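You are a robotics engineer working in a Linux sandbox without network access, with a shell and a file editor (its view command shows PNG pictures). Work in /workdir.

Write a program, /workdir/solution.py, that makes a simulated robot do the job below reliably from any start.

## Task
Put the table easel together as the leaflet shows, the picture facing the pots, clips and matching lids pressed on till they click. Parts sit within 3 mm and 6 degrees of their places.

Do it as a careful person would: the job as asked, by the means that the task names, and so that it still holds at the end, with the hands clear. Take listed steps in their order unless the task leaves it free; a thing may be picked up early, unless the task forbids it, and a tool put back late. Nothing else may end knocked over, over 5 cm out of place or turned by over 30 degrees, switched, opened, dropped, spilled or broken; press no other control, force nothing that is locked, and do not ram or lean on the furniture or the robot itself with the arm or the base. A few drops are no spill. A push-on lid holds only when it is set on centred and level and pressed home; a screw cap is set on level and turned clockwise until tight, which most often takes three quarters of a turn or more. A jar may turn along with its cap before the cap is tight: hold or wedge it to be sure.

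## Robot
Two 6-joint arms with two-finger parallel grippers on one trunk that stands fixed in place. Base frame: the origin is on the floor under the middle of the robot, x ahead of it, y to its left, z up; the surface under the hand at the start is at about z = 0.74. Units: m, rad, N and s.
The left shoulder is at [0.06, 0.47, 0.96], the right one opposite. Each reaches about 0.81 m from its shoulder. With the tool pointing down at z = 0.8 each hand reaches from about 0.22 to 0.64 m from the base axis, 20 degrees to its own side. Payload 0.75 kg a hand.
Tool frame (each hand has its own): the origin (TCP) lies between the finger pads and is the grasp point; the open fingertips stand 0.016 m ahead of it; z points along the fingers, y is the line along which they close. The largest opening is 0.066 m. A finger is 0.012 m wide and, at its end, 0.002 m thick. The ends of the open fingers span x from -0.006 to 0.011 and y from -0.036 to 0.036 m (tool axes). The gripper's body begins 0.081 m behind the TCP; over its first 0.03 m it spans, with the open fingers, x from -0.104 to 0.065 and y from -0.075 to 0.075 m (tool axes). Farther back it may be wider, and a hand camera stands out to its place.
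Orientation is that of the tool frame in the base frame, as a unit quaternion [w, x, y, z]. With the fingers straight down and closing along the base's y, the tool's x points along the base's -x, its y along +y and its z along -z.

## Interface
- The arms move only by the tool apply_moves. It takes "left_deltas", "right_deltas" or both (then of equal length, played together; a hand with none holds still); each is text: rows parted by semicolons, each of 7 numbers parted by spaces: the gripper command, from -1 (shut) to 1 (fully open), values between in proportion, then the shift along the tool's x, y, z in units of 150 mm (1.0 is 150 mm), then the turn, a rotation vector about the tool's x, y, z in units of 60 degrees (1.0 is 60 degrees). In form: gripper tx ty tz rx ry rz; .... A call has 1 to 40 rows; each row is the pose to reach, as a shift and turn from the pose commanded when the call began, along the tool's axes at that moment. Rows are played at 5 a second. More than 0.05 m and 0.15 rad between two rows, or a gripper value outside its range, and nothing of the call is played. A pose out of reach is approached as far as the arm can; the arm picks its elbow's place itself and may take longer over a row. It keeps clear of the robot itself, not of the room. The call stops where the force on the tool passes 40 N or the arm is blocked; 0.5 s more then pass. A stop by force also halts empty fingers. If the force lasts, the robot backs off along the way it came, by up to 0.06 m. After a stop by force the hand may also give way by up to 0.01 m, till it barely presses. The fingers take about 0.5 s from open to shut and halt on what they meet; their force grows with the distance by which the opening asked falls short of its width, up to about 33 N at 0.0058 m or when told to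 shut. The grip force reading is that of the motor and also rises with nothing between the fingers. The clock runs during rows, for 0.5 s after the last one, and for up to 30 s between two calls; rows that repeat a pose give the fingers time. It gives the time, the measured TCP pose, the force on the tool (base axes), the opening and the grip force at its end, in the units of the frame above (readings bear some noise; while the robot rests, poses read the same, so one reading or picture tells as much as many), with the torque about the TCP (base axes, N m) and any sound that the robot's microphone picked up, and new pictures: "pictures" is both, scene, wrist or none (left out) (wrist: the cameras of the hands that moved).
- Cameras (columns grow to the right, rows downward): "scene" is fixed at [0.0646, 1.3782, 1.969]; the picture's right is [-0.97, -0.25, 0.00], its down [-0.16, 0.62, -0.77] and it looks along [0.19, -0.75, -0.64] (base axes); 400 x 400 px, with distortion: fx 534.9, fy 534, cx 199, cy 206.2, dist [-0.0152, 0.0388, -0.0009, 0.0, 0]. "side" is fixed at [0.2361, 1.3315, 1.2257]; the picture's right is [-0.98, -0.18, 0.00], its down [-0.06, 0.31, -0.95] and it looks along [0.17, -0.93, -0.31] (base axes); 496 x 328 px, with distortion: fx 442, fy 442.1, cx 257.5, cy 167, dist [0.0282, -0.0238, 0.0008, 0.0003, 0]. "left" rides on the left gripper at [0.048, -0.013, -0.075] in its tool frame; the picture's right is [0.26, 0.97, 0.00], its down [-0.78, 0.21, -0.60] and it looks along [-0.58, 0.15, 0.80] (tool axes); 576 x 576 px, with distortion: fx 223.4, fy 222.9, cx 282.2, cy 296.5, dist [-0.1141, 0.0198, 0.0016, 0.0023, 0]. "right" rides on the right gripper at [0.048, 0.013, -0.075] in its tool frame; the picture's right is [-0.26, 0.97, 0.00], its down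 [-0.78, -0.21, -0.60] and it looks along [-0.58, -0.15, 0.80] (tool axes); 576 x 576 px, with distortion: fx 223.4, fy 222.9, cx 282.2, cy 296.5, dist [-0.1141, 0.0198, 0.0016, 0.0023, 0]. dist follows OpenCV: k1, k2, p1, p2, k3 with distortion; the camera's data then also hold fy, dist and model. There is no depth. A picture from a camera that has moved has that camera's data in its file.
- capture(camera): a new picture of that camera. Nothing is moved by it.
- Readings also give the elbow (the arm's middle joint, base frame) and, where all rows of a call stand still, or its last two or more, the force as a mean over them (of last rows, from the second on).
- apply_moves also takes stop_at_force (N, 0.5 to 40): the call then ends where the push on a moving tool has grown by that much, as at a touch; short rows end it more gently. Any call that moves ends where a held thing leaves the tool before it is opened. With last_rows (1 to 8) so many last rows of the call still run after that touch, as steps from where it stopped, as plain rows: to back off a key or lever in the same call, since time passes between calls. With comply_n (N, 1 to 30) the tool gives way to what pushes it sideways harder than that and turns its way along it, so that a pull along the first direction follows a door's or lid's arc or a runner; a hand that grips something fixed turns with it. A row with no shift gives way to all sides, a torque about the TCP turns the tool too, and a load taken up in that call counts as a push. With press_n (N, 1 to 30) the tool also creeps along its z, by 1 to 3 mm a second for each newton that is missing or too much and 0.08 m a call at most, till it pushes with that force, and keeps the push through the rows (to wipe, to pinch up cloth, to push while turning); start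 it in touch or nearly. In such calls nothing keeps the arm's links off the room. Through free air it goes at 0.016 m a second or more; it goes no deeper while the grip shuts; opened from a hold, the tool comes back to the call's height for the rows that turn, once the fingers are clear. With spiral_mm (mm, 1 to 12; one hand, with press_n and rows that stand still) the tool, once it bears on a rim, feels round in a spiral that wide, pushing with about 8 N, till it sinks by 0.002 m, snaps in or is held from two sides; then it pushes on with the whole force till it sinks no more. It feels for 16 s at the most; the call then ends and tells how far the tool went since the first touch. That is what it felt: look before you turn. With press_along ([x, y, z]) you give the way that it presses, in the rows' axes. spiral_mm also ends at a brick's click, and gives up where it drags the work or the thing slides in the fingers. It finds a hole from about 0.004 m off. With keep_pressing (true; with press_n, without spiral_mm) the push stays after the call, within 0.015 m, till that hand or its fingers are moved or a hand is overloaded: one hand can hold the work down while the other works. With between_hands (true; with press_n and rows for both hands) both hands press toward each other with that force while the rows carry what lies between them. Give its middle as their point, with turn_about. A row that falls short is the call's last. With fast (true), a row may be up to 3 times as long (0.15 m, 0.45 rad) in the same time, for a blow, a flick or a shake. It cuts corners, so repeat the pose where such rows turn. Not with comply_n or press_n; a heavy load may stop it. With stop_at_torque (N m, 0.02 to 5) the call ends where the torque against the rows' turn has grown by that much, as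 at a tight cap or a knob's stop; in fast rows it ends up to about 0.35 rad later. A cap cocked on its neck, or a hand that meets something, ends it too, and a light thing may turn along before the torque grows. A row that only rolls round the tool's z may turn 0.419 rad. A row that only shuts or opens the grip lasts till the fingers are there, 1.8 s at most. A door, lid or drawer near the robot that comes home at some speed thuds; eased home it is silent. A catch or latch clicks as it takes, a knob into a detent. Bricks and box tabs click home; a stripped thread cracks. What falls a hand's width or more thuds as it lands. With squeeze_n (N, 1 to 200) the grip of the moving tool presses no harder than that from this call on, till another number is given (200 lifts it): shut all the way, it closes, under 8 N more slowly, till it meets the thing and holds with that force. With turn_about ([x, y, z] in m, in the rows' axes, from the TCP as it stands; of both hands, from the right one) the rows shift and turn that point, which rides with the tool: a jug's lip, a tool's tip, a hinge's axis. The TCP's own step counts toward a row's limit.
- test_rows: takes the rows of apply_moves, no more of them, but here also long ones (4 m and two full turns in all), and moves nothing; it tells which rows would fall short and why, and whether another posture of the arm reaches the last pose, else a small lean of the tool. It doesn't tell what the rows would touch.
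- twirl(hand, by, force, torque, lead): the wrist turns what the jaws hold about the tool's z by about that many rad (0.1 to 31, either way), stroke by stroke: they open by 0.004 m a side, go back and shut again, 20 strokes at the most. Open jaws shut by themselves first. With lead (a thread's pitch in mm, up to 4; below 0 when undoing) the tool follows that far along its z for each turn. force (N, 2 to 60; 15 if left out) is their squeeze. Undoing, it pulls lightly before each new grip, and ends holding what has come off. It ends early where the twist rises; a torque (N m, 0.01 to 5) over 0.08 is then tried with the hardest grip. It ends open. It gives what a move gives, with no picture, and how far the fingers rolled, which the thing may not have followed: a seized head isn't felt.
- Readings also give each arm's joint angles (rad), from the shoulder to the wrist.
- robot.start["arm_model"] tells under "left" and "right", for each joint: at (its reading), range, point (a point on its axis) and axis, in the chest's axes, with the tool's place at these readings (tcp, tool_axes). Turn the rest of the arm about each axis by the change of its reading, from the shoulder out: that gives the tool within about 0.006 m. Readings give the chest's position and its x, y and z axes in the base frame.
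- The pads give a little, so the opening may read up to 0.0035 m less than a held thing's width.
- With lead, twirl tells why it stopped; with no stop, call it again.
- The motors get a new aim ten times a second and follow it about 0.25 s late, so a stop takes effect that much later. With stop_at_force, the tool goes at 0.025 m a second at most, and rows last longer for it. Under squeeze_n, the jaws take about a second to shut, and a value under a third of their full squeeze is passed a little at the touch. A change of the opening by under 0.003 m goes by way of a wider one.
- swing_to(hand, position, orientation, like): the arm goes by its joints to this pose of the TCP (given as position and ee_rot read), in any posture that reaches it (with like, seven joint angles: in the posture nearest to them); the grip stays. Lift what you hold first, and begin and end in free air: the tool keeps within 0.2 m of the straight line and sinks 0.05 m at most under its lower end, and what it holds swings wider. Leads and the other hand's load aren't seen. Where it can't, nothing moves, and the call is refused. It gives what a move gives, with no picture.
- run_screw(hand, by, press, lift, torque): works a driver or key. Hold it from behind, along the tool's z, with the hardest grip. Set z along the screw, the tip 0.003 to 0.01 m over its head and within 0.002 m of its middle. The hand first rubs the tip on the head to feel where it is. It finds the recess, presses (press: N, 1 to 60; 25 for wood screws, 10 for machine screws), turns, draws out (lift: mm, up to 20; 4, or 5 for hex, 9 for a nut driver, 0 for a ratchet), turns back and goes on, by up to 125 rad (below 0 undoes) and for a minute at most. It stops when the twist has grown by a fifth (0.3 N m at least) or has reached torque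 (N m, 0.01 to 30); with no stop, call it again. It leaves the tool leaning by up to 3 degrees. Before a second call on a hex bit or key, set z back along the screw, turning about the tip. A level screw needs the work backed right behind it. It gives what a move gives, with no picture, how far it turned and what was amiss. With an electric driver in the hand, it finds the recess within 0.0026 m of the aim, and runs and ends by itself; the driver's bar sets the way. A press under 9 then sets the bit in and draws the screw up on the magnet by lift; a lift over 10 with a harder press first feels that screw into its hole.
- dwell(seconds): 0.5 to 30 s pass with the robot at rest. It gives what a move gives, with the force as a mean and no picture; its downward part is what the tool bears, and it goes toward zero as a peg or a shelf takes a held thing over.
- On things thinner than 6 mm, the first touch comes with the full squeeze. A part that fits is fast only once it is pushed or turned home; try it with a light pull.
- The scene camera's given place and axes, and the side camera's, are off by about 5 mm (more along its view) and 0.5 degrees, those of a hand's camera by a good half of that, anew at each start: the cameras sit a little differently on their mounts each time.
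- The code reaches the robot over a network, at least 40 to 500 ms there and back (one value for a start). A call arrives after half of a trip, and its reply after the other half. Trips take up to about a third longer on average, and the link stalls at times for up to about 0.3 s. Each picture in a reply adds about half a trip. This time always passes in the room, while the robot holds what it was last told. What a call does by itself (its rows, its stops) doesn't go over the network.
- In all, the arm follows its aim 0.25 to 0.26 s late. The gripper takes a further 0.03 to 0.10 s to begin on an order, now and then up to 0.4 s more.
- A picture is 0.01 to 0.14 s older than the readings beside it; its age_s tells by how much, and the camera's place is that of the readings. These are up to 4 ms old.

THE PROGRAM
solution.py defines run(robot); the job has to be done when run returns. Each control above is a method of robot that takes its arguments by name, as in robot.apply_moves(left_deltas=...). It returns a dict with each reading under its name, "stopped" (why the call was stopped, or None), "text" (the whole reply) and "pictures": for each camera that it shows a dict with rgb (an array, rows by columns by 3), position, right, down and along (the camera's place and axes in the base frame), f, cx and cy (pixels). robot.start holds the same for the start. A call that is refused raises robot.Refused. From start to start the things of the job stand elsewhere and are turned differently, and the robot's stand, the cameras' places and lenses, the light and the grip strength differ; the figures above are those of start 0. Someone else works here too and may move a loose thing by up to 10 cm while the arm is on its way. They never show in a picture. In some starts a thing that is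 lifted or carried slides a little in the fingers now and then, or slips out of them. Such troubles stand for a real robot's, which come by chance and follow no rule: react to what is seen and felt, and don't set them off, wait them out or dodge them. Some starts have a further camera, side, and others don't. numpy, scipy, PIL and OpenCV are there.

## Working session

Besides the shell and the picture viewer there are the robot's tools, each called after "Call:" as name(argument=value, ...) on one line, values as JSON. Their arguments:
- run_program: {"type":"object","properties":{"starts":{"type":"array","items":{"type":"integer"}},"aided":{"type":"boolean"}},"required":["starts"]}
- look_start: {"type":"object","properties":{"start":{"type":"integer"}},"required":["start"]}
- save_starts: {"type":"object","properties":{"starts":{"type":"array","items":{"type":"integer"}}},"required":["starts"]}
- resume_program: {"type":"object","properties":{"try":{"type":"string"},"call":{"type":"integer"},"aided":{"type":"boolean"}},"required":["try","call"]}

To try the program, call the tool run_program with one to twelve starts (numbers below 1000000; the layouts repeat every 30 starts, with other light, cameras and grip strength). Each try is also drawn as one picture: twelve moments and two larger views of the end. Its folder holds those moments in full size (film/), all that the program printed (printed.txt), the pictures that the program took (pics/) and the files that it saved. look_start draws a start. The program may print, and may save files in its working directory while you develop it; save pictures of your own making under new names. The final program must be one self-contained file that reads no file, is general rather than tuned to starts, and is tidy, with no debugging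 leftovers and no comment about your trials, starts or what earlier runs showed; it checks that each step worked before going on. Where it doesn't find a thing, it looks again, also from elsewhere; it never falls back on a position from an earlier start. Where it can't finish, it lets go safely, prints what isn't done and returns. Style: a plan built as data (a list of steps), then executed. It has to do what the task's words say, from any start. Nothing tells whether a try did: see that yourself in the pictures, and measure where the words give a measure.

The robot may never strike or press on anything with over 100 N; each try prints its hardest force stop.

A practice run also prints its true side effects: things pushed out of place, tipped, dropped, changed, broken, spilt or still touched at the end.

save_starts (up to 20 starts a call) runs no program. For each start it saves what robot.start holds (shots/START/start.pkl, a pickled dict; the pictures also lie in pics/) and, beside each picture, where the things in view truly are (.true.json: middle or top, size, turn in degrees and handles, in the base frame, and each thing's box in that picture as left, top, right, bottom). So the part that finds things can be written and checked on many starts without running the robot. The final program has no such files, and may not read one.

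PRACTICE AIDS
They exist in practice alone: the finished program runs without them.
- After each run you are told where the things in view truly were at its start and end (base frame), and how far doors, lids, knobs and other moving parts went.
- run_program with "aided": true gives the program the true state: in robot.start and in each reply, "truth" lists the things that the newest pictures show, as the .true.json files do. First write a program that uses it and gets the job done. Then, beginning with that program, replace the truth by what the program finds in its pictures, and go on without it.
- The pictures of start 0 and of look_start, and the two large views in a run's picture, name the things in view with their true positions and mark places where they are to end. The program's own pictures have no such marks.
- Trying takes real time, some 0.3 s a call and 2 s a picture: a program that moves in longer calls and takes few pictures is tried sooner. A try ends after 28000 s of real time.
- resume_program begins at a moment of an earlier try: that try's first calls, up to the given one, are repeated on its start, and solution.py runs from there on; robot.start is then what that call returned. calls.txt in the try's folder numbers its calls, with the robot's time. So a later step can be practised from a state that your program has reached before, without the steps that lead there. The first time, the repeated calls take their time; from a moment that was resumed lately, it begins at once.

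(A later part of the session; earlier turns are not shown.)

View /workdir/v/a.png

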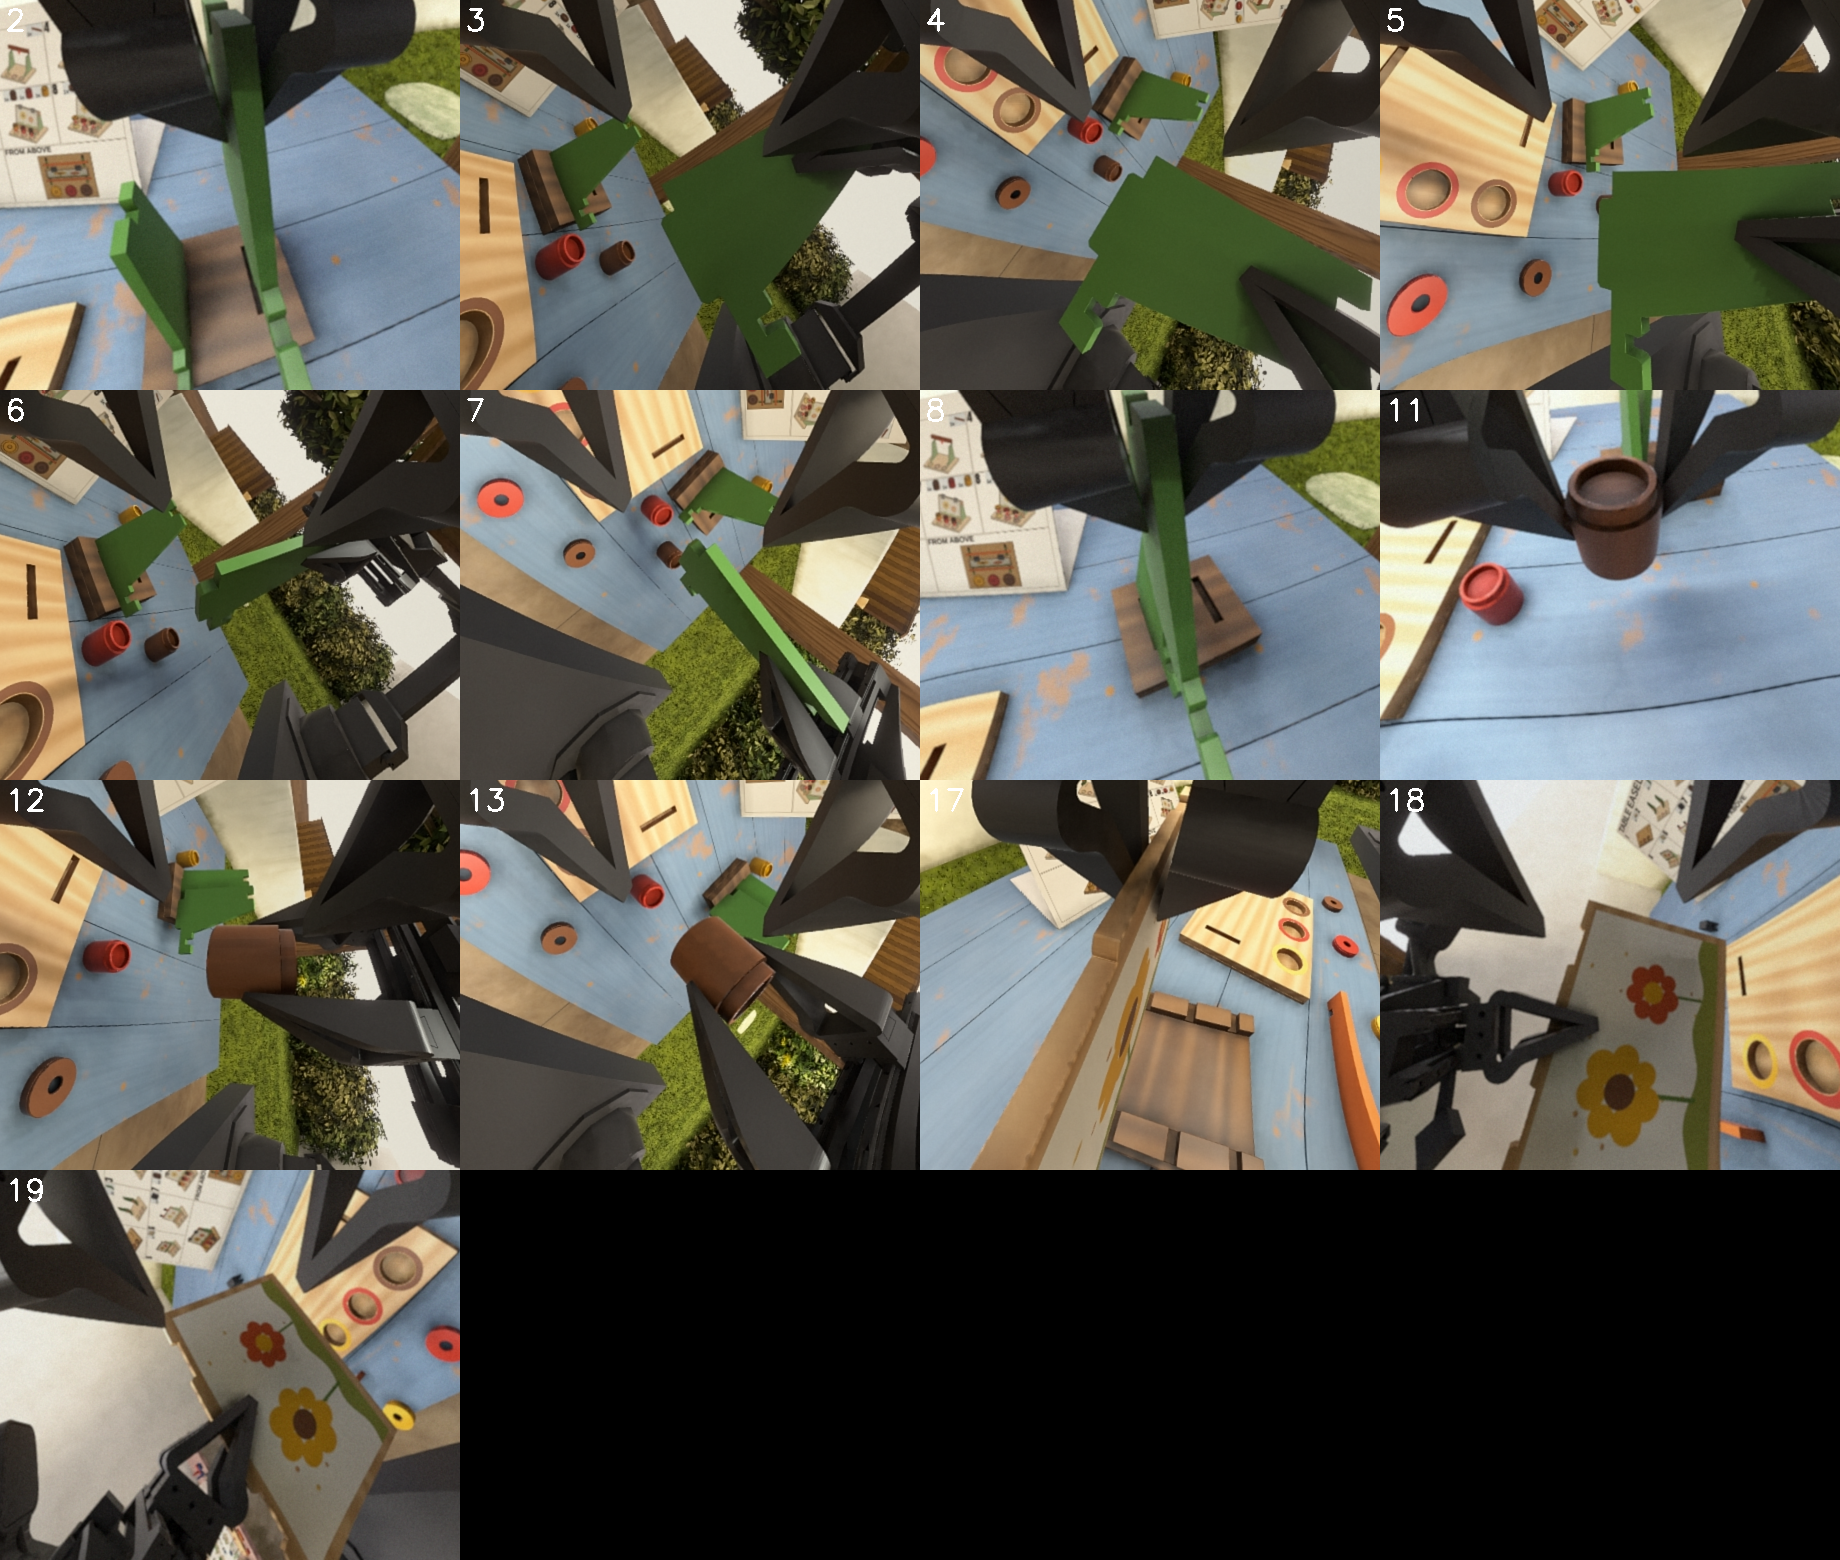

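```bash
cd /workdir && ls -la && cat base.py
```

```text
total 80
drwxr-xr-x  8 agent agent 4096 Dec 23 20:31 .
drwxr-xr-x 22 root  root  4096 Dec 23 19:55 ..
drwxr-xr-x  2 agent agent 4096 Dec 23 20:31 __pycache__
-rw-r--r--  1 agent agent 7801 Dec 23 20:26 base.py
-rw-r--r--  1 agent agent 1444 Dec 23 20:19 cal005.py
-rw-r--r--  1 agent agent 4084 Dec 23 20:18 campose005.pkl
-rw-r--r--  1 agent agent 3199 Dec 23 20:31 dev.py
-rw-r--r--  1 agent agent 1942 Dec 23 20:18 fitarm.py
-rw-r--r--  1 agent agent 3918 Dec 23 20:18 fitbase.py
-rw-r--r--  1 agent agent 1811 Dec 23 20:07 layouts.py
-rw-r--r--  1 agent agent 1252 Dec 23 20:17 meas.py
-rw-r--r--  1 agent agent  854 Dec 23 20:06 mont.py
drwxr-xr-x  2 agent agent 4096 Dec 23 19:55 pics
drwxr-xr-x 13 agent agent 4096 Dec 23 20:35 runs
drwxr-xr-x 32 agent agent 4096 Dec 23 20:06 shots
-rw-r--r--  1 agent agent 2113 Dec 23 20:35 solution.py
drwxr-xr-x  3 agent agent 4096 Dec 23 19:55 start0
drwxr-xr-x  2 agent agent 4096 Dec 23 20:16 v
import numpy as np, pickle, cv2
from scipy.spatial.transform import Rotation as Rot
def Rq(q): return Rot.from_quat([q[1],q[2],q[3],q[0]]).as_matrix()
def qR(R):
    q=Rot.from_matrix(R).as_quat(); return [float(q[3]),float(q[0]),float(q[1]),float(q[2])]
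def rv(v): return Rot.from_rotvec(v).as_matrix()
def lg(R): return Rot.from_matrix(R).as_rotvec()
def Rz(a): return rv([0,0,a])
def Ry(a): return rv([0,a,0])
def Rx(a): return rv([a,0,0])
DOWN=np.diag([-1.,1,-1])
rad=np.radians
class Rb:
    def __init__(s,robot):
        s.r=robot; s.last=robot.start; s.grip={'left':1.,'right':1.}; s.log=[]; s.n=0
        s.cmd={h:s.pose(h) for h in('left','right')}
    def pose(s,h): return np.array(s.last[h+'_position']),Rq(s.last[h+'_ee_rot'])
    def rec(s,tag,r):
        s.log.append((tag,r))
        if 'left_position' in r: s.last=r
        return r
    def go(s,h,p,R,grip=None,step=0.04,hold=0,**kw):
        if grip is not None: s.grip[h]=grip
        while True:
            p0,R0=s.cmd[h]
            d=R0.T@(np.array(p)-p0); w=lg(R0.T@R)
            n=max(1,int(np.ceil(max(np.linalg.norm(d)/step,np.linalg.norm(w)/0.14))))
            m=min(n,40-hold)
            rows=[[s.grip[h],*(d*k/n/0.15),*(w*k/n/(np.pi/3))] for k in range(1,m+1)]
            rows+=[rows[-1]]*hold
            r=s.r.apply_moves(**{h+'_deltas':';'.join(' '.join('%.5f'%x for x in row) for row in rows)},**kw)
            s.rec(('go',h,p,R),r)
            s.cmd[h]=(p0+R0@d*m/n,R0@rv(w*m/n))
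            if r['stopped']: print('STOP',r['stopped']); s.cmd[h]=s.pose(h); break
            if m==n: break
        pm,Rm=s.pose(h)
        print(h,'t',r['clock'],'err mm',np.round((pm-p)*1e3,1),'deg',np.round(np.degrees(lg(Rm@R.T)),1),'F',r[h+'_ft_force'],'q',r[h+'_joint angles'])
        return r
    def shot(s,cam,tag=''):
        r=s.r.capture(camera=cam); s.log.append((('shot',cam,tag),r,s.last)); return r['pictures'][cam]
    def save(s):
        pickle.dump(s.log,open('log.pkl','wb'))
def camlook(h,eye,target,up=(0,0,1),flip=True):
    """tool pose such that hand camera is at eye, looking at target"""
    sg=1 if h=='left' else -1
    C=np.array([[.26*sg,.97,0],[-.78,.21*sg,-.6],[-.58,.15*sg,.8]]).T
    U,_,V=np.linalg.svd(C); C=U@V
    z=np.array(target,float)-eye; z/=np.linalg.norm(z)
    y=np.array(up,float); y=y-z*(y@z); y/=np.linalg.norm(y)
    W=np.c_[np.cross(y,z),y,z]
    R=W@C.T
    return np.array(eye)-R@np.array([.048,-.013*sg,-.075]),R

SG={'left':-1,'right':1}
SH={'left':np.array([.06,.47,.96]),'right':np.array([.06,-.47,.96])}
L1=np.hypot(.3,.05955);A1=np.arctan2(.05955,.3);L2=.3;L3=.1998
def fk(h,q):
    s=SG[h]; A=Rz(s*q[0]); e=SH[h]+A@Ry(q[1]+A1)@[0,0,L1]; B=A@Ry(q[1]+q[2]); w=e+B@[0,0,L2]
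    R=B@Rz(s*q[3])@Ry(q[4])@Rz(s*q[5]); return w+R@[0,0,L3],R
LO=np.array([-3.05,-1.81,.04,-3.05,-1.83,-3.05]);HI=np.array([3.05,1.22,3.1,3.05,2.19,3.05])
def ik(h,p,R,flip=False):
    s=SG[h]; w=np.array(p)-R[:,2]*L3-SH[h]; d=np.linalg.norm(w)
    if d>L1+L2-1e-4: return None
    az=np.arctan2(w[1],w[0]); th=np.arctan2(np.hypot(w[0],w[1]),w[2])
    a=np.arccos((L1**2+d*d-L2**2)/(2*L1*d)); b=np.arccos((L2**2+d*d-L1**2)/(2*L2*d))
    q1=th-a-A1; q2=th+b-q1
    M=(Rz(az)@Ry(q1+q2)).T@R
    q4=np.arccos(np.clip(M[2,2],-1,1)); q3=np.arctan2(M[1,2],M[0,2]); q5=np.arctan2(M[2,1],-M[2,0])
    if flip: q4=-q4; q3=(q3+2*np.pi)%(2*np.pi)-np.pi; q5=(q5+2*np.pi)%(2*np.pi)-np.pi
    return np.array([s*az,q1,q2,s*q3,q4,s*q5])
def reach(h,p,R): return np.linalg.norm(np.array(p)-R[:,2]*L3-SH[h])
def q6(q): return np.delete(np.array(q),2)

def grid(a,b,n): 
    return np.array(np.meshgrid(*[np.linspace(a[i],b[i],n[i]) for i in range(3)])).reshape(3,-1).T
GP=np.r_[grid((-.008,-.038,0),(.012,.038,.016),(2,7,2)),grid((-.015,-.06,-.08),(.02,.06,-.03),(2,9,4)),grid((-.104,-.075,-.14),(.065,.075,-.081),(10,9,3)),grid((-.04,-.04,-.25),(.04,.04,-.15),(3,3,3))]
def clearance(p,R,boxes):
    P=GP@R.T+p; c=P[:,2].min()-.74
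    for t in boxes:
        Q=np.abs((P-t['centre'])@Rz(rad(t['yaw'])))-np.array(t['size'])/2
        c=min(c,np.linalg.norm(np.maximum(Q,0),axis=1).min())
    return c
CAMP={'left':np.array([.048,-.013,-.075]),'right':np.array([.048,.013,-.075])}
def view_pose(h,target,az,el,dist,boxes,margin=.025):
    z=-np.array([np.cos(el)*np.cos(az),np.cos(el)*np.sin(az),np.sin(el)]); eye=np.array(target)-z*dist
    best=None
    for roll in np.arange(-180,180,15):
        y=np.cross(z,[0,0,1.]) if abs(z[2])<.999 else np.array([0,1.,0]); y/=np.linalg.norm(y)
        R=np.c_[np.cross(y,z),y,z]@Rz(rad(roll))@Ry(rad(10))
        p=eye-R@CAMP[h]; q=ik(h,p,R)
        if q is None or reach(h,p,R)>.575 or (q<LO+.1).any() or (q>HI-.1).any() or q[4]<.25 or abs(q[3])>1.7: continue
        if clearance(p,R,boxes)<margin: continue
        if best is None or abs(q[5])<abs(best[5]): best=q
    return best
def jpath(h,q0,q1,boxes,margin=.02):
    return all(clearance(*fk(h,q0+(q1-q0)*t),boxes)>margin for t in np.linspace(.05,.95,15))
def lifted(h,q,z):
    p,R=fk(h,q)
    for back in np.arange(0,.3,.02):
        u=(SH[h]-p)*[1,1,0]; u/=np.linalg.norm(u)
        pp=p+u*back; pp[2]=max(z,p[2])
        if reach(h,pp,R)<.57: return ik(h,pp,R)
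def jgo(b,h,qs,hold=1,**kw):
    q0=ik(h,*b.cmd[h]); poses=[]
    for q1 in qs:
        ts=np.linspace(0,1,200); last=fk(h,q0); prev=last
        for t in ts[1:]:
            c=fk(h,q0+(q1-q0)*t)
            if np.linalg.norm(c[0]-last[0])>.035 or np.linalg.norm(lg(c[1]@last[1].T))>.13: poses.append(prev); last=prev
            prev=c
        poses.append(c); q0=q1
    poses+=[poses[-1]]*hold
    while poses:
        ch,poses=poses[:40],poses[40:]; p0,R0=b.cmd[h]
        rows=[[b.grip[h],*(R0.T@(p-p0)/.15),*(lg(R0.T@R)/(np.pi/3))] for p,R in ch]
        r=b.r.apply_moves(**{h+'_deltas':';'.join(' '.join('%.5f'%x for x in row) for row in rows)},**kw)
        b.rec(('go',h,*ch[-1]),r); b.cmd[h]=ch[-1]
        if r['stopped']: print('STOP',r['stopped']); b.cmd[h]=b.pose(h); break
    pm,Rm=b.pose(h);p,R=ch[-1]
    print(h,'t',r['clock'],'err mm',np.round((pm-p)*1e3,1),'deg',np.round(np.degrees(lg(Rm@R.T)),1),'F',r[h+'_ft_force'],'dq',np.round(q6(r[h+'_joint angles'])-qs[-1],3))
def travel(b,h,q,boxes):
    q0=ik(h,*b.cmd[h])
    if jpath(h,q0,q,boxes): return jgo(b,h,[q])
    a,c=lifted(h,q0,1.03),lifted(h,q,1.03)
    if a is None or c is None or not(jpath(h,q0,a,boxes,.012) and jpath(h,a,c,boxes) and jpath(h,c,q,boxes,.012)): return 'no'
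    jgo(b,h,[a,c,q])

class Cam:
    def __init__(s,P):
        s.p=np.array(P['position'],float); U,_,V=np.linalg.svd(np.c_[P['right'],P['down'],P['along']]); s.R=U@V
        s.f=np.array([P['f'],P.get('fy',P['f'])]); s.c=np.array([P['cx'],P['cy']]); s.d=np.array(P.get('dist',np.zeros(5)),float); s.rgb=P['rgb']
    def pc(s,Q):
        z=np.maximum(Q[...,2],1e-4); x=Q[...,0]/z; y=Q[...,1]/z; r=x*x+y*y; k1,k2,p1,p2,k3=s.d
        g=1+r*(k1+r*(k2+r*k3))
        return np.stack([x*g+2*p1*x*y+p2*(r+2*x*x),y*g+p1*(r+2*y*y)+2*p2*x*y],-1)*s.f+s.c
    def proj(s,X): return s.pc((np.asarray(X)-s.p)@s.R)
    def plane(s,o,u,v,n,res):
        U,V=np.meshgrid(np.arange(n[0]),np.arange(n[1]))
        X=np.array(o)+U[...,None]*res*np.array(u)+V[...,None]*res*np.array(v)
        m=s.proj(X).astype(np.float32)
        return cv2.remap(s.rgb,m[...,0],m[...,1],cv2.INTER_CUBIC)
def shots(run):
    L=pickle.load(open(f'runs/{run}/log.pkl','rb'))
    out=[]
    for e in L:
        if e[0][0]=='shot':
            c=Cam(e[1]['pictures'][e[0][1]]); c.h=e[0][1]; c.tag=e[0][2]; c.read=e[2]; out.append(c)
    return out
def jac(h,q):
    s=SG[h]; A=Rz(s*q[0]); e=SH[h]+A@Ry(q[1]+A1)@[0,0,L1]; B=A@Ry(q[1]+q[2]); w=e+B@[0,0,L2]; p,R=fk(h,q)
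    ax=np.array([[0,0,s],A[:,1],A[:,1],s*B[:,2],B@Rz(s*q[3])@[0,1,0],s*R[:,2]]); o=np.array([SH[h],SH[h],e,w,w,w])
    return np.r_[np.cross(ax,p-o).T,ax.T]
```

```bash
cd /workdir && cat dev.py meas.py cal005.py fitbase.py fitarm.py solution.py
```

```text
from cal005 import *
def lag(h,q,s):
    """where a joint comes to rest relative to its command after moving in direction s (0: middle of its dead band)"""
    l=levers(h,q)
    mid=np.array([0,.006+.05*l[1],.007,.09*l[3],.0005+.03*l[4],-.0007]); w=np.array([.003,.010+.03*l[1],.009,.004,.0055,.0042])
    return mid-s*w
class Arm:
    def __init__(s,b,h): s.b=b; s.h=h; s.grip=1.; s.cmd=None; s.dir=np.zeros(6)
    @property
    def q(s): return q6(s.b.last[s.h+'_joint angles'])
    def true(s,q=None):
        q=s.q if q is None else q; z=Z[s.h]; p,R=fk(s.h,q+z[:6]+z[12:18]*levers(s.h,q)); return p+z[18:21],R
    def solve(s,p,R):
        z=Z[s.h]; q=ik(s.h,np.array(p)-z[18:21],R); return q-z[:6]-z[12:18]*levers(s.h,q)
    def swing(s,q):
        c=q-lag(s.h,q,0); p,R=fk(s.h,c)
        s.b.rec(('swing',s.h,c),s.b.r.swing_to(hand=s.h,position=p.tolist(),orientation=qR(R),like=np.insert(c,2,0).tolist())); s.cmd=(p,R)
    def play(s,cs,**kw):
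        poses=[fk(s.h,c) for c in cs]
        while poses:
            ch,poses=poses[:40],poses[40:]; p0,R0=s.cmd
            rows=';'.join(' '.join('%.6f'%x for x in [s.grip,*(R0.T@(p-p0)/.15),*(lg(R0.T@R)/(np.pi/3))]) for p,R in ch)
            r=s.b.rec(('play',s.h,cs[-1],kw),s.b.r.apply_moves(**{s.h+'_deltas':rows},**kw)); s.cmd=ch[-1]; s.c=cs[-1]
            for l in r['text'].split('\n'):
                if not l.startswith(('left_','right_','chest','clock')) and 'allow a turn' not in l: print('   >',l)
            if r['stopped']: s.cmd=s.b.pose(s.h); break
        return r
    def follow(s,qs,**kw):
        cs=[];prev=s.q
        for q in qs:
            d=np.clip((q-prev)/.002,-1,1); cs.append(q-lag(s.h,q,d)); prev=q
        out=[];c0=ik(s.h,*s.cmd)
        for c in cs:
            (p0,R0),(p1,R1)=fk(s.h,c0),fk(s.h,c); n=int(max(np.linalg.norm(p1-p0)/.045,np.linalg.norm(lg(R1@R0.T))/.14))+1
            out+=[c0+(c-c0)*(k+1)/n for k in range(n)]; c0=c
        return s.play(out,**kw)
    def joints(s,*vias):
        q0=s.q; qs=[]
        for q1 in vias:
            P=[fk(s.h,q0+(q1-q0)*t) for t in np.linspace(0,1,9)]
            n=int(8*max(max(np.linalg.norm(a[0]-b[0])/.04,np.linalg.norm(lg(a[1]@b[1].T))/.13) for a,b in zip(P,P[1:])))+1
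            qs+=[q0+(q1-q0)*(k+1)/n for k in range(n)]; q0=q1
        r=s.follow(qs+[q0+(q0-qs[-2])*1e-3]*0); s.report(q0); return r
    def line(s,p,R,step=.02,**kw):
        p0,R0=s.true(); w=lg(R@R0.T); n=int(max(np.linalg.norm(p-p0)/step,np.linalg.norm(w)/.1))+1
        r=s.follow([s.solve(p0+(p-p0)*(k+1)/n,rv(w*(k+1)/n)@R0) for k in range(n)],**kw); s.report(s.solve(p,R)); return r
    def report(s,q):
        p,R=s.true(q); pm,Rm=s.true(); r=s.b.last
        print(s.h,r['clock'],'err',np.round((pm-p)*1e3,1),np.round(np.degrees(lg(Rm@R.T)),1),'F',r[s.h+'_ft_force'],'w',r[s.h+'_width'],r[s.h+'_grasp_force'])
    def fingers(s,g,**kw):
        s.grip=g; q=s.q; r=s.play([q-lag(s.h,q,0)],**kw); print('   grip',r[s.h+'_width'],r[s.h+'_grasp_force']); return r
def grasp(a,n,lean):
    """tool closing along n, leaning by lean about it; x towards a"""
    n=np.array(n,float); R=np.c_[np.cross(n,[0,0,-1]),n,[0,0,-1]]
    if R[:,0]@a<0: R=R@Rz(np.pi)
    return R@Ry(lean)
from base import *
from scipy.ndimage import map_coordinates, gaussian_filter1d
def profile(img,uv,n,K,step=.5):
    s=np.arange(-K,K+1e-6,step); t=np.c_[-n[:,1],n[:,0]]
    acc=0
    for o in(-1,0,1):
        m=(uv[:,None]+n[:,None]*s[None,:,None]+t[:,None]*o).astype(np.float32)
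        acc=acc+cv2.remap(img,m[...,0],m[...,1],cv2.INTER_CUBIC,borderMode=cv2.BORDER_REPLICATE)
    return s,acc/3
def edges(img,uv,n,K):
    s,P=profile(img,uv,n,K+2)
    G=np.linalg.norm(gaussian_filter1d(P,1.2,axis=1,order=1),axis=2)[:,3:-3]*2; s=s[3:-3]
    k=np.clip((G*np.exp(-.5*(s/K)**2)).argmax(1),1,len(s)-2); i=np.arange(len(k))
    a,b,c=G[i,k-1],G[i,k],G[i,k+1]; ok=(b>=a)&(b>=c)&(b>5)
    return s[k]+.25*(a-c)/np.minimum(a-2*b+c,-1e-6),ok,b
def finger_mask(c):
    g=cv2.GaussianBlur(c.rgb,(0,0),1.5).astype(int)
    m=((g.max(2)<105)&(g.max(2)-g.min(2)<26)).astype(np.uint8)
    return cv2.dilate(cv2.morphologyEx(m,cv2.MORPH_OPEN,np.ones((9,9))),np.ones((9,9)))
def seg(a,b,n):
    a,b=np.array(a,float),np.array(b,float); t=(np.arange(n)+.5)/n*.9+.05
    return a+t[:,None]*(b-a),np.tile((b-a)/np.linalg.norm(b-a),(n,1))
def circ(c,r,n):
    a=np.arange(n)*2*np.pi/n; return np.array(c)+r*np.c_[np.cos(a),np.sin(a),0*a],np.c_[-np.sin(a),np.cos(a),0*a]
from meas import *
def levers(h,q):
    s=SG[h]; A=Rz(s*q[0]); e=SH[h]+A@Ry(q[1]+A1)@[0,0,L1]; B=A@Ry(q[1]+q[2]); w=e+B@[0,0,L2]; p,R=fk(h,q); m=w+R@[0,0,.09]
    u=A[:,0]; g=np.array([0,0,-1.]); ax=B@Rz(s*q[3])@[0,1,0]
    return np.array([0,((e-SH[h])*.4+(w-SH[h])*.3+(m-SH[h])*.3)@u,((w-e)*.5+(m-e)*.5)@u,np.cross(m-w,g)@B[:,2]*s,np.cross(m-w,g)@ax,0])
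CR={'left':np.array([[.2564,-.776,-.5762],[.9666,.2061,.1528],[0,-.596,.803]]),'right':np.array([[-.2564,-.776,-.5762],[.9666,-.2061,-.1528],[0,-.596,.803]])}
for h in CR: U,_,V=np.linalg.svd(CR[h]); CR[h]=U@V
Z={'right':np.r_[rad([-1.26,.24,-1.06,4.08,-1.07,.05]),np.array([1.3,-.6,-3.3])/1e3,rad([-.31,-.19,.01]),[0,-.037,.085,.022,-.037,0],np.array([-4.9,-2.2,-1.2])/1e3],
'left':np.r_[rad([.14,.24,.03,-2.09,3.21,-1.7]),np.array([.2,-.3,-6])/1e3,rad([-.25,.34,.01]),[0,0,0,.034,-.12,0],np.array([9.8,-1.6,-2.8])/1e3]}
def fix(c):
    h=c.h;z=Z[h];Rt=c.R@CR[h].T; q=ik(h,c.p-Rt@CAMP[h],Rt); pt,Rt=fk(h,q+z[:6]+z[12:18]*levers(h,q))
    c.p=pt+Rt@(CAMP[h]+z[6:9])+z[18:21]; c.R=Rt@rv(z[9:12])@CR[h]; c.c=c.c-.7; return c
def gridded(im,u0,v0,res,step=10):
    im=im[...,::-1].copy()
    for k in range(-300,300,step):
        x=int(round((k/1e3-u0)/res)); y=int(round((v0-k/1e3)/res))
        if 0<=x<im.shape[1]: im[::4,x]=(0,0,255); cv2.putText(im,str(k),(x,10),0,.35,(0,0,0))
        if 0<=y<im.shape[0]: im[y,::4]=(0,0,255); cv2.putText(im,str(k),(0,y),0,.35,(0,0,0))
    return im
from meas import *
from mont import mont
from scipy.optimize import least_squares
S=shots('005_start0')
RB=Rz(rad(-92)); OB=np.array([.438,.041,.76])
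def model(g,outline=False):
    sx,sy0,sy1,sw,wx,wy,wr,rr=g
    P=[];T=[];I=[]
    def poly(c,n,i):
        for k in range(4):
            p,t=seg(c[k],c[(k+1)%4],n[k%2]);P.append(p);T.append(t);I.extend([i]*len(p))
    poly([(-.13,-.1025,0),(.13,-.1025,0),(.13,.1025,0),(-.13,.1025,0)],(30,24),0)
    for s in(-1,1): poly([(s*sx-sw/2,sy0,0),(s*sx+sw/2,sy0,0),(s*sx+sw/2,sy1,0),(s*sx-sw/2,sy1,0)],(3,14),1)
    for s in(-1,0,1):
        p,t=circ((s*wx,wy,0),rr,24);P.append(p);T.append(t);I.extend([2]*24)
    return np.vstack(P),np.vstack(T),np.array(I)
def cpose(c,x): 
    R=rv(x[3:])@c.R; return c.p+x[:3],R
def pj(c,x,P):
    p,R=cpose(c,x); return c.pc((P@RB.T+OB-p)@R)
def sample(c,x,P,T):
    uv=pj(c,x,P); d=pj(c,x,P+T*1e-4)-uv; d/=np.linalg.norm(d,axis=1)[:,None]+1e-12; n=np.c_[d[:,1],-d[:,0]]
    p,R=cpose(c,x); z=((P@RB.T+OB-p)@R)[:,2]
    ok=(z>.03)&(uv>8).all(1)&(uv<567).all(1); iu=np.clip(uv,0,575).astype(int); ok&=c.fm[iu[:,1],iu[:,0]]==0
    return uv,n,ok
g=np.array([.09,.012,.073,.0102,.075,-.066,.021,.029])
def coarse(c,x):
    P,T,I=model(g); img=c.rgb.astype(np.float32)
    r,gr,b=img[...,0],img[...,1],img[...,2]
    W=np.dstack([((r>b+15)&(r>140)&(gr>.6*r)),(b>r+5),((r>gr*1.35)&(r>100))]).astype(np.float32)
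    for K in(45,30,20,12,8):
        uv,n,ok=sample(c,x,P,T); ok&=I==0
        s,pr=profile(W,uv,-n,K,1.)   # picture is mirrored wrt. plane: -n is outward
        sc=np.zeros(pr.shape[:2])
        for k in range(3,len(s)-8): sc[:,k]=pr[:,max(0,k-5):k,0].mean(1)+pr[:,k:k+8,1].mean(1)-.3*abs(s[k])/K
        k=sc.argmax(1); ok&=sc.max(1)>1.2; tg=uv-n*s[k][:,None]
        if ok.sum()<15: return None
        x0=x.copy()
        x=least_squares(lambda x:np.r_[((pj(c,x,P[ok])-tg[ok])*n[ok]).sum(1),x[:3]/.01,x[3:]/.05],x,loss='cauchy',f_scale=K/6).x
    return x
def match(c,x,K):
    P,T,I=model(g); uv,n,ok=sample(c,x,P,T); d,o,w=edges(c.rgb.astype(np.float32),uv,n,K); ok&=o
    return ok,uv+n*d[:,None],n
if __name__=='__main__':
    V=[]
    for i in list(range(9,23))+[3,4,5,7,8,33,34,35,36,37]:
        c=S[i]; c.i=i; c.fm=finger_mask(c); x=coarse(c,np.zeros(6))
        if x is None: continue
        P,T,I=model(g)
        for K in(6,4,3,2):
            ok,tg,n=match(c,x,K)
            r=least_squares(lambda x:np.r_[((pj(c,x,P[ok])-tg[ok])*n[ok]).sum(1),x[:3]/.02,x[3:]/.1],x,loss='cauchy',f_scale=K/5); x=r.x
        print(i,c.h,ok.sum(),np.round(np.median(abs(r.fun)),2),np.round(x[:3]*1e3,1),np.round(np.degrees(x[3:]),1))
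        c.x=x; c.med=np.median(abs(r.fun))
        if 9<=i<23 and c.med<.5: V.append(c)
    for it in range(3):
        M=[match(c,c.x,2) for c in V]
        def res(z):
            P=model(z[:8])[0]; out=[]
            for k,(c,(ok,tg,n)) in enumerate(zip(V,M)):
                o=8+(c.h=='left')*6; dz=z[o:o+6]; f,cc,d=c.f,c.c,c.d
                c.f=f*(1+dz[0]); c.c=cc+dz[1:3]*100; c.d=d+[dz[3],dz[4],0,0,0]
                out.append(((pj(c,z[20+6*k:26+6*k],P[ok])-tg[ok])*n[ok]).sum(1)); c.f,c.c,c.d=f,cc,d
            return np.concatenate(out+[z[8:20]*(1e4 if it<2 else 1)])
        r=least_squares(res,np.r_[g,np.zeros(12),np.concatenate([c.x for c in V])],loss='cauchy',f_scale=.3,x_scale=.01)
        g[:]=r.x[:8]; print(np.round(g*1e3,2),np.round(r.x[8:20],4),np.median(abs(r.fun)),r.cost)
        if it<2:
          for k,c in enumerate(V): c.x=r.x[20+6*k:26+6*k]
    pickle.dump([(c.i,c.h,cpose(c,c.x),c.med) for c in S if hasattr(c,'x')],open('campose005.pkl','wb'))
    ims=[]
    for i in(17,21,15,22):
        c=S[i]; im=cv2.resize(c.rgb[...,::-1],None,fx=1.5,fy=1.5,interpolation=cv2.INTER_CUBIC)
        for u in pj(c,c.x,model(g)[0]): cv2.circle(im,tuple(np.clip((u+.5)*1.5-.5,-99,9999).astype(int)),1,(255,0,0),-1)
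        ims.append(im[:600])
    mont(ims,'v/a.png',2)
from meas import *
from scipy.optimize import least_squares
S=shots('005_start0'); C=pickle.load(open('campose005.pkl','rb'))
L=pickle.load(open('runs/005_start0/log.pkl','rb'))
cmds=[];last=None
for e in L:
    if e[0][0]=='go': last=e
    else: cmds.append(last)
def camtool(h):
    v=[(Rq(c.read[h+'_ee_rot']).T@(c.p-c.read[h+'_position']),Rq(c.read[h+'_ee_rot']).T@c.R) for c in S if c.h==h]
    U,_,V=np.linalg.svd(np.mean([x[1] for x in v],0)); 
    print(h,np.mean([x[0] for x in v],0),np.std([x[0] for x in v],0),np.round(U@V,4))
    return np.mean([x[0] for x in v],0),U@V
def levers(h,q):
    s=SG[h]; A=Rz(s*q[0]); e=SH[h]+A@Ry(q[1]+A1)@[0,0,L1]; B=A@Ry(q[1]+q[2]); w=e+B@[0,0,L2]; p,R=fk(h,q); m=w+R@[0,0,.09]
    u=A[:,0]; g=np.array([0,0,-1.]); ax=B@Rz(s*q[3])@[0,1,0]
    return np.array([0,((e-SH[h])*.4+(w-SH[h])*.3+(m-SH[h])*.3)@u,((w-e)*.5+(m-e)*.5)@u,np.cross(m-w,g)@B[:,2]*s,np.cross(m-w,g)@ax,0])
for h in('left','right'):
    cp,cR=camtool(h); D=[]
    for i,hh,(p,R),med in C:
        if hh!=h: continue
        c=S[i]; Rt=c.R@cR.T; pt=c.p-Rt@cp; q=ik(h,pt,Rt)
        Rt=R@cR.T; pt=p-Rt@cp; qt=ik(h,pt,Rt)
        qc=ik(h,*cmds[i][0][2:])
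        print(i,np.round(q,2),np.round(np.degrees(qt-q),2),np.round(np.degrees(q-qc),1))
        D.append((q,p,R))
    for mode in(0,1,2):
        def res(z):
            o=[]
            for q,p,R in D:
                pt,Rt=fk(h,q+z[:6]+z[12:18]*levers(h,q))
                o+=[(pt+Rt@(cp+z[6:9])+z[18:21]-p)*1e3,np.degrees(lg(Rt@rv(z[9:12])@cR@R.T))*5]
            return np.concatenate(o+[z[:6]/.1,z[6:9]/.003,z[9:12]/.006,z[12:18]/(.2 if mode else 1e-6),z[18:21]/(.01 if mode==2 else 1e-6)])
        r=least_squares(res,np.zeros(21),x_scale=.01); z=r.x; e=r.fun[:len(D)*6].reshape(-1,6)
        print(np.round(np.degrees(z[:6]),2),np.round(z[6:9]*1e3,1),np.round(np.degrees(z[9:12]),2),np.round(z[12:18],3),np.round(z[18:]*1e3,1),'rms',np.round(e.std(0)/[1,1,1,5,5,5],2))
import sys,os
sys.path.insert(0,'/workdir')
from dev import *
def run(robot):
    b=Rb(robot)
    try: main(robot,b)
    finally: b.save()
def main(robot,b):
    T=robot.start['truth']; get=lambda n:[t for t in T if t['name']==n]
    L,Rr=Arm(b,'left'),Arm(b,'right')
    park={h:ik(h,[.33,-SG[h]*.4,1.08],DOWN) for h in SG}
    L.swing(park['left']); Rr.swing(park['right'])
    def show(A,O,name,p,R,w,off,shows,dist):
        A.grip=w
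        A.joints(A.solve(p+[0,0,.06]-R[:,2]*.03,R)); b.shot(A.h,name+' pre')
        A.line(p,R); A.fingers(-1); b.shot(A.h,name+' grasp'); p1,R1=A.true()
        A.line(p1+[0,0,.04],R1,.008); A.line(p1+[0,0,.1],R1); b.shot(A.h,name+' held')
        c=np.array([.38,SG[A.h]*-.04,.97]); first=True
        for Rs,els in shows:
            A.joints(A.solve(c-Rs@off,Rs))
            for az,el in els:
                q=view_pose(O.h,c,rad(az),rad(el),dist,T,.02)
                if q is None: print('no view',name,az,el); continue
                O.joints(q); b.shot(O.h,name)
        O.joints(park[O.h])
        A.joints(A.solve(p1+[0,0,.1],R1)); b.shot(A.h,name+' held2')
        print([t for t in b.last['truth'] if t['name']==name])
        A.line(p1+[0,0,.03],R1); A.line(p1,R1,.008); A.fingers(w); A.line(p1+[0,0,.06]-R[:,2]*.03,R1); A.joints(park[A.h])
        print([t for t in b.last['truth'] if t['name']==name])
    t=get('green easel side')[1]; R=grasp([-1,0,0],Rz(rad(t['yaw']))@[1,0,0],rad(-20))
    show(Rr,L,t['name'],np.array(t['centre'])+Rz(rad(t['yaw']))@[0,.02,.04],R,.3,np.array([0,0,.08]),[(Rz(rad(5))@Ry(rad(-20))@DOWN,[(100,10),(100,20),(100,35)]),(Rz(rad(80))@Ry(rad(-50))@DOWN,[(100,10),(100,25)])],.17)
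    t=get('brown paint pot')[0]; R=grasp([-1,-1,0],Rz(rad(10))@[0,1,0],rad(-15))
    show(Rr,L,t['name'],np.array(t['centre'])+[0,0,.012],R,1,np.array([0,0,.012]),[(Rz(rad(75))@Ry(rad(-25))@DOWN,[(100,15),(100,25)])],.13)
    t=get('picture board')[0]; R=grasp([0,1,0],Rz(rad(t['yaw']))@[0,1,0],rad(-20))
    show(L,Rr,t['name'],np.array(t['centre'])+[0,0,.05],R,.3,np.array([0,0,.03]),[(Rz(rad(-10))@Ry(rad(-20))@DOWN,[(-100,10),(-100,25)])],.2)
```

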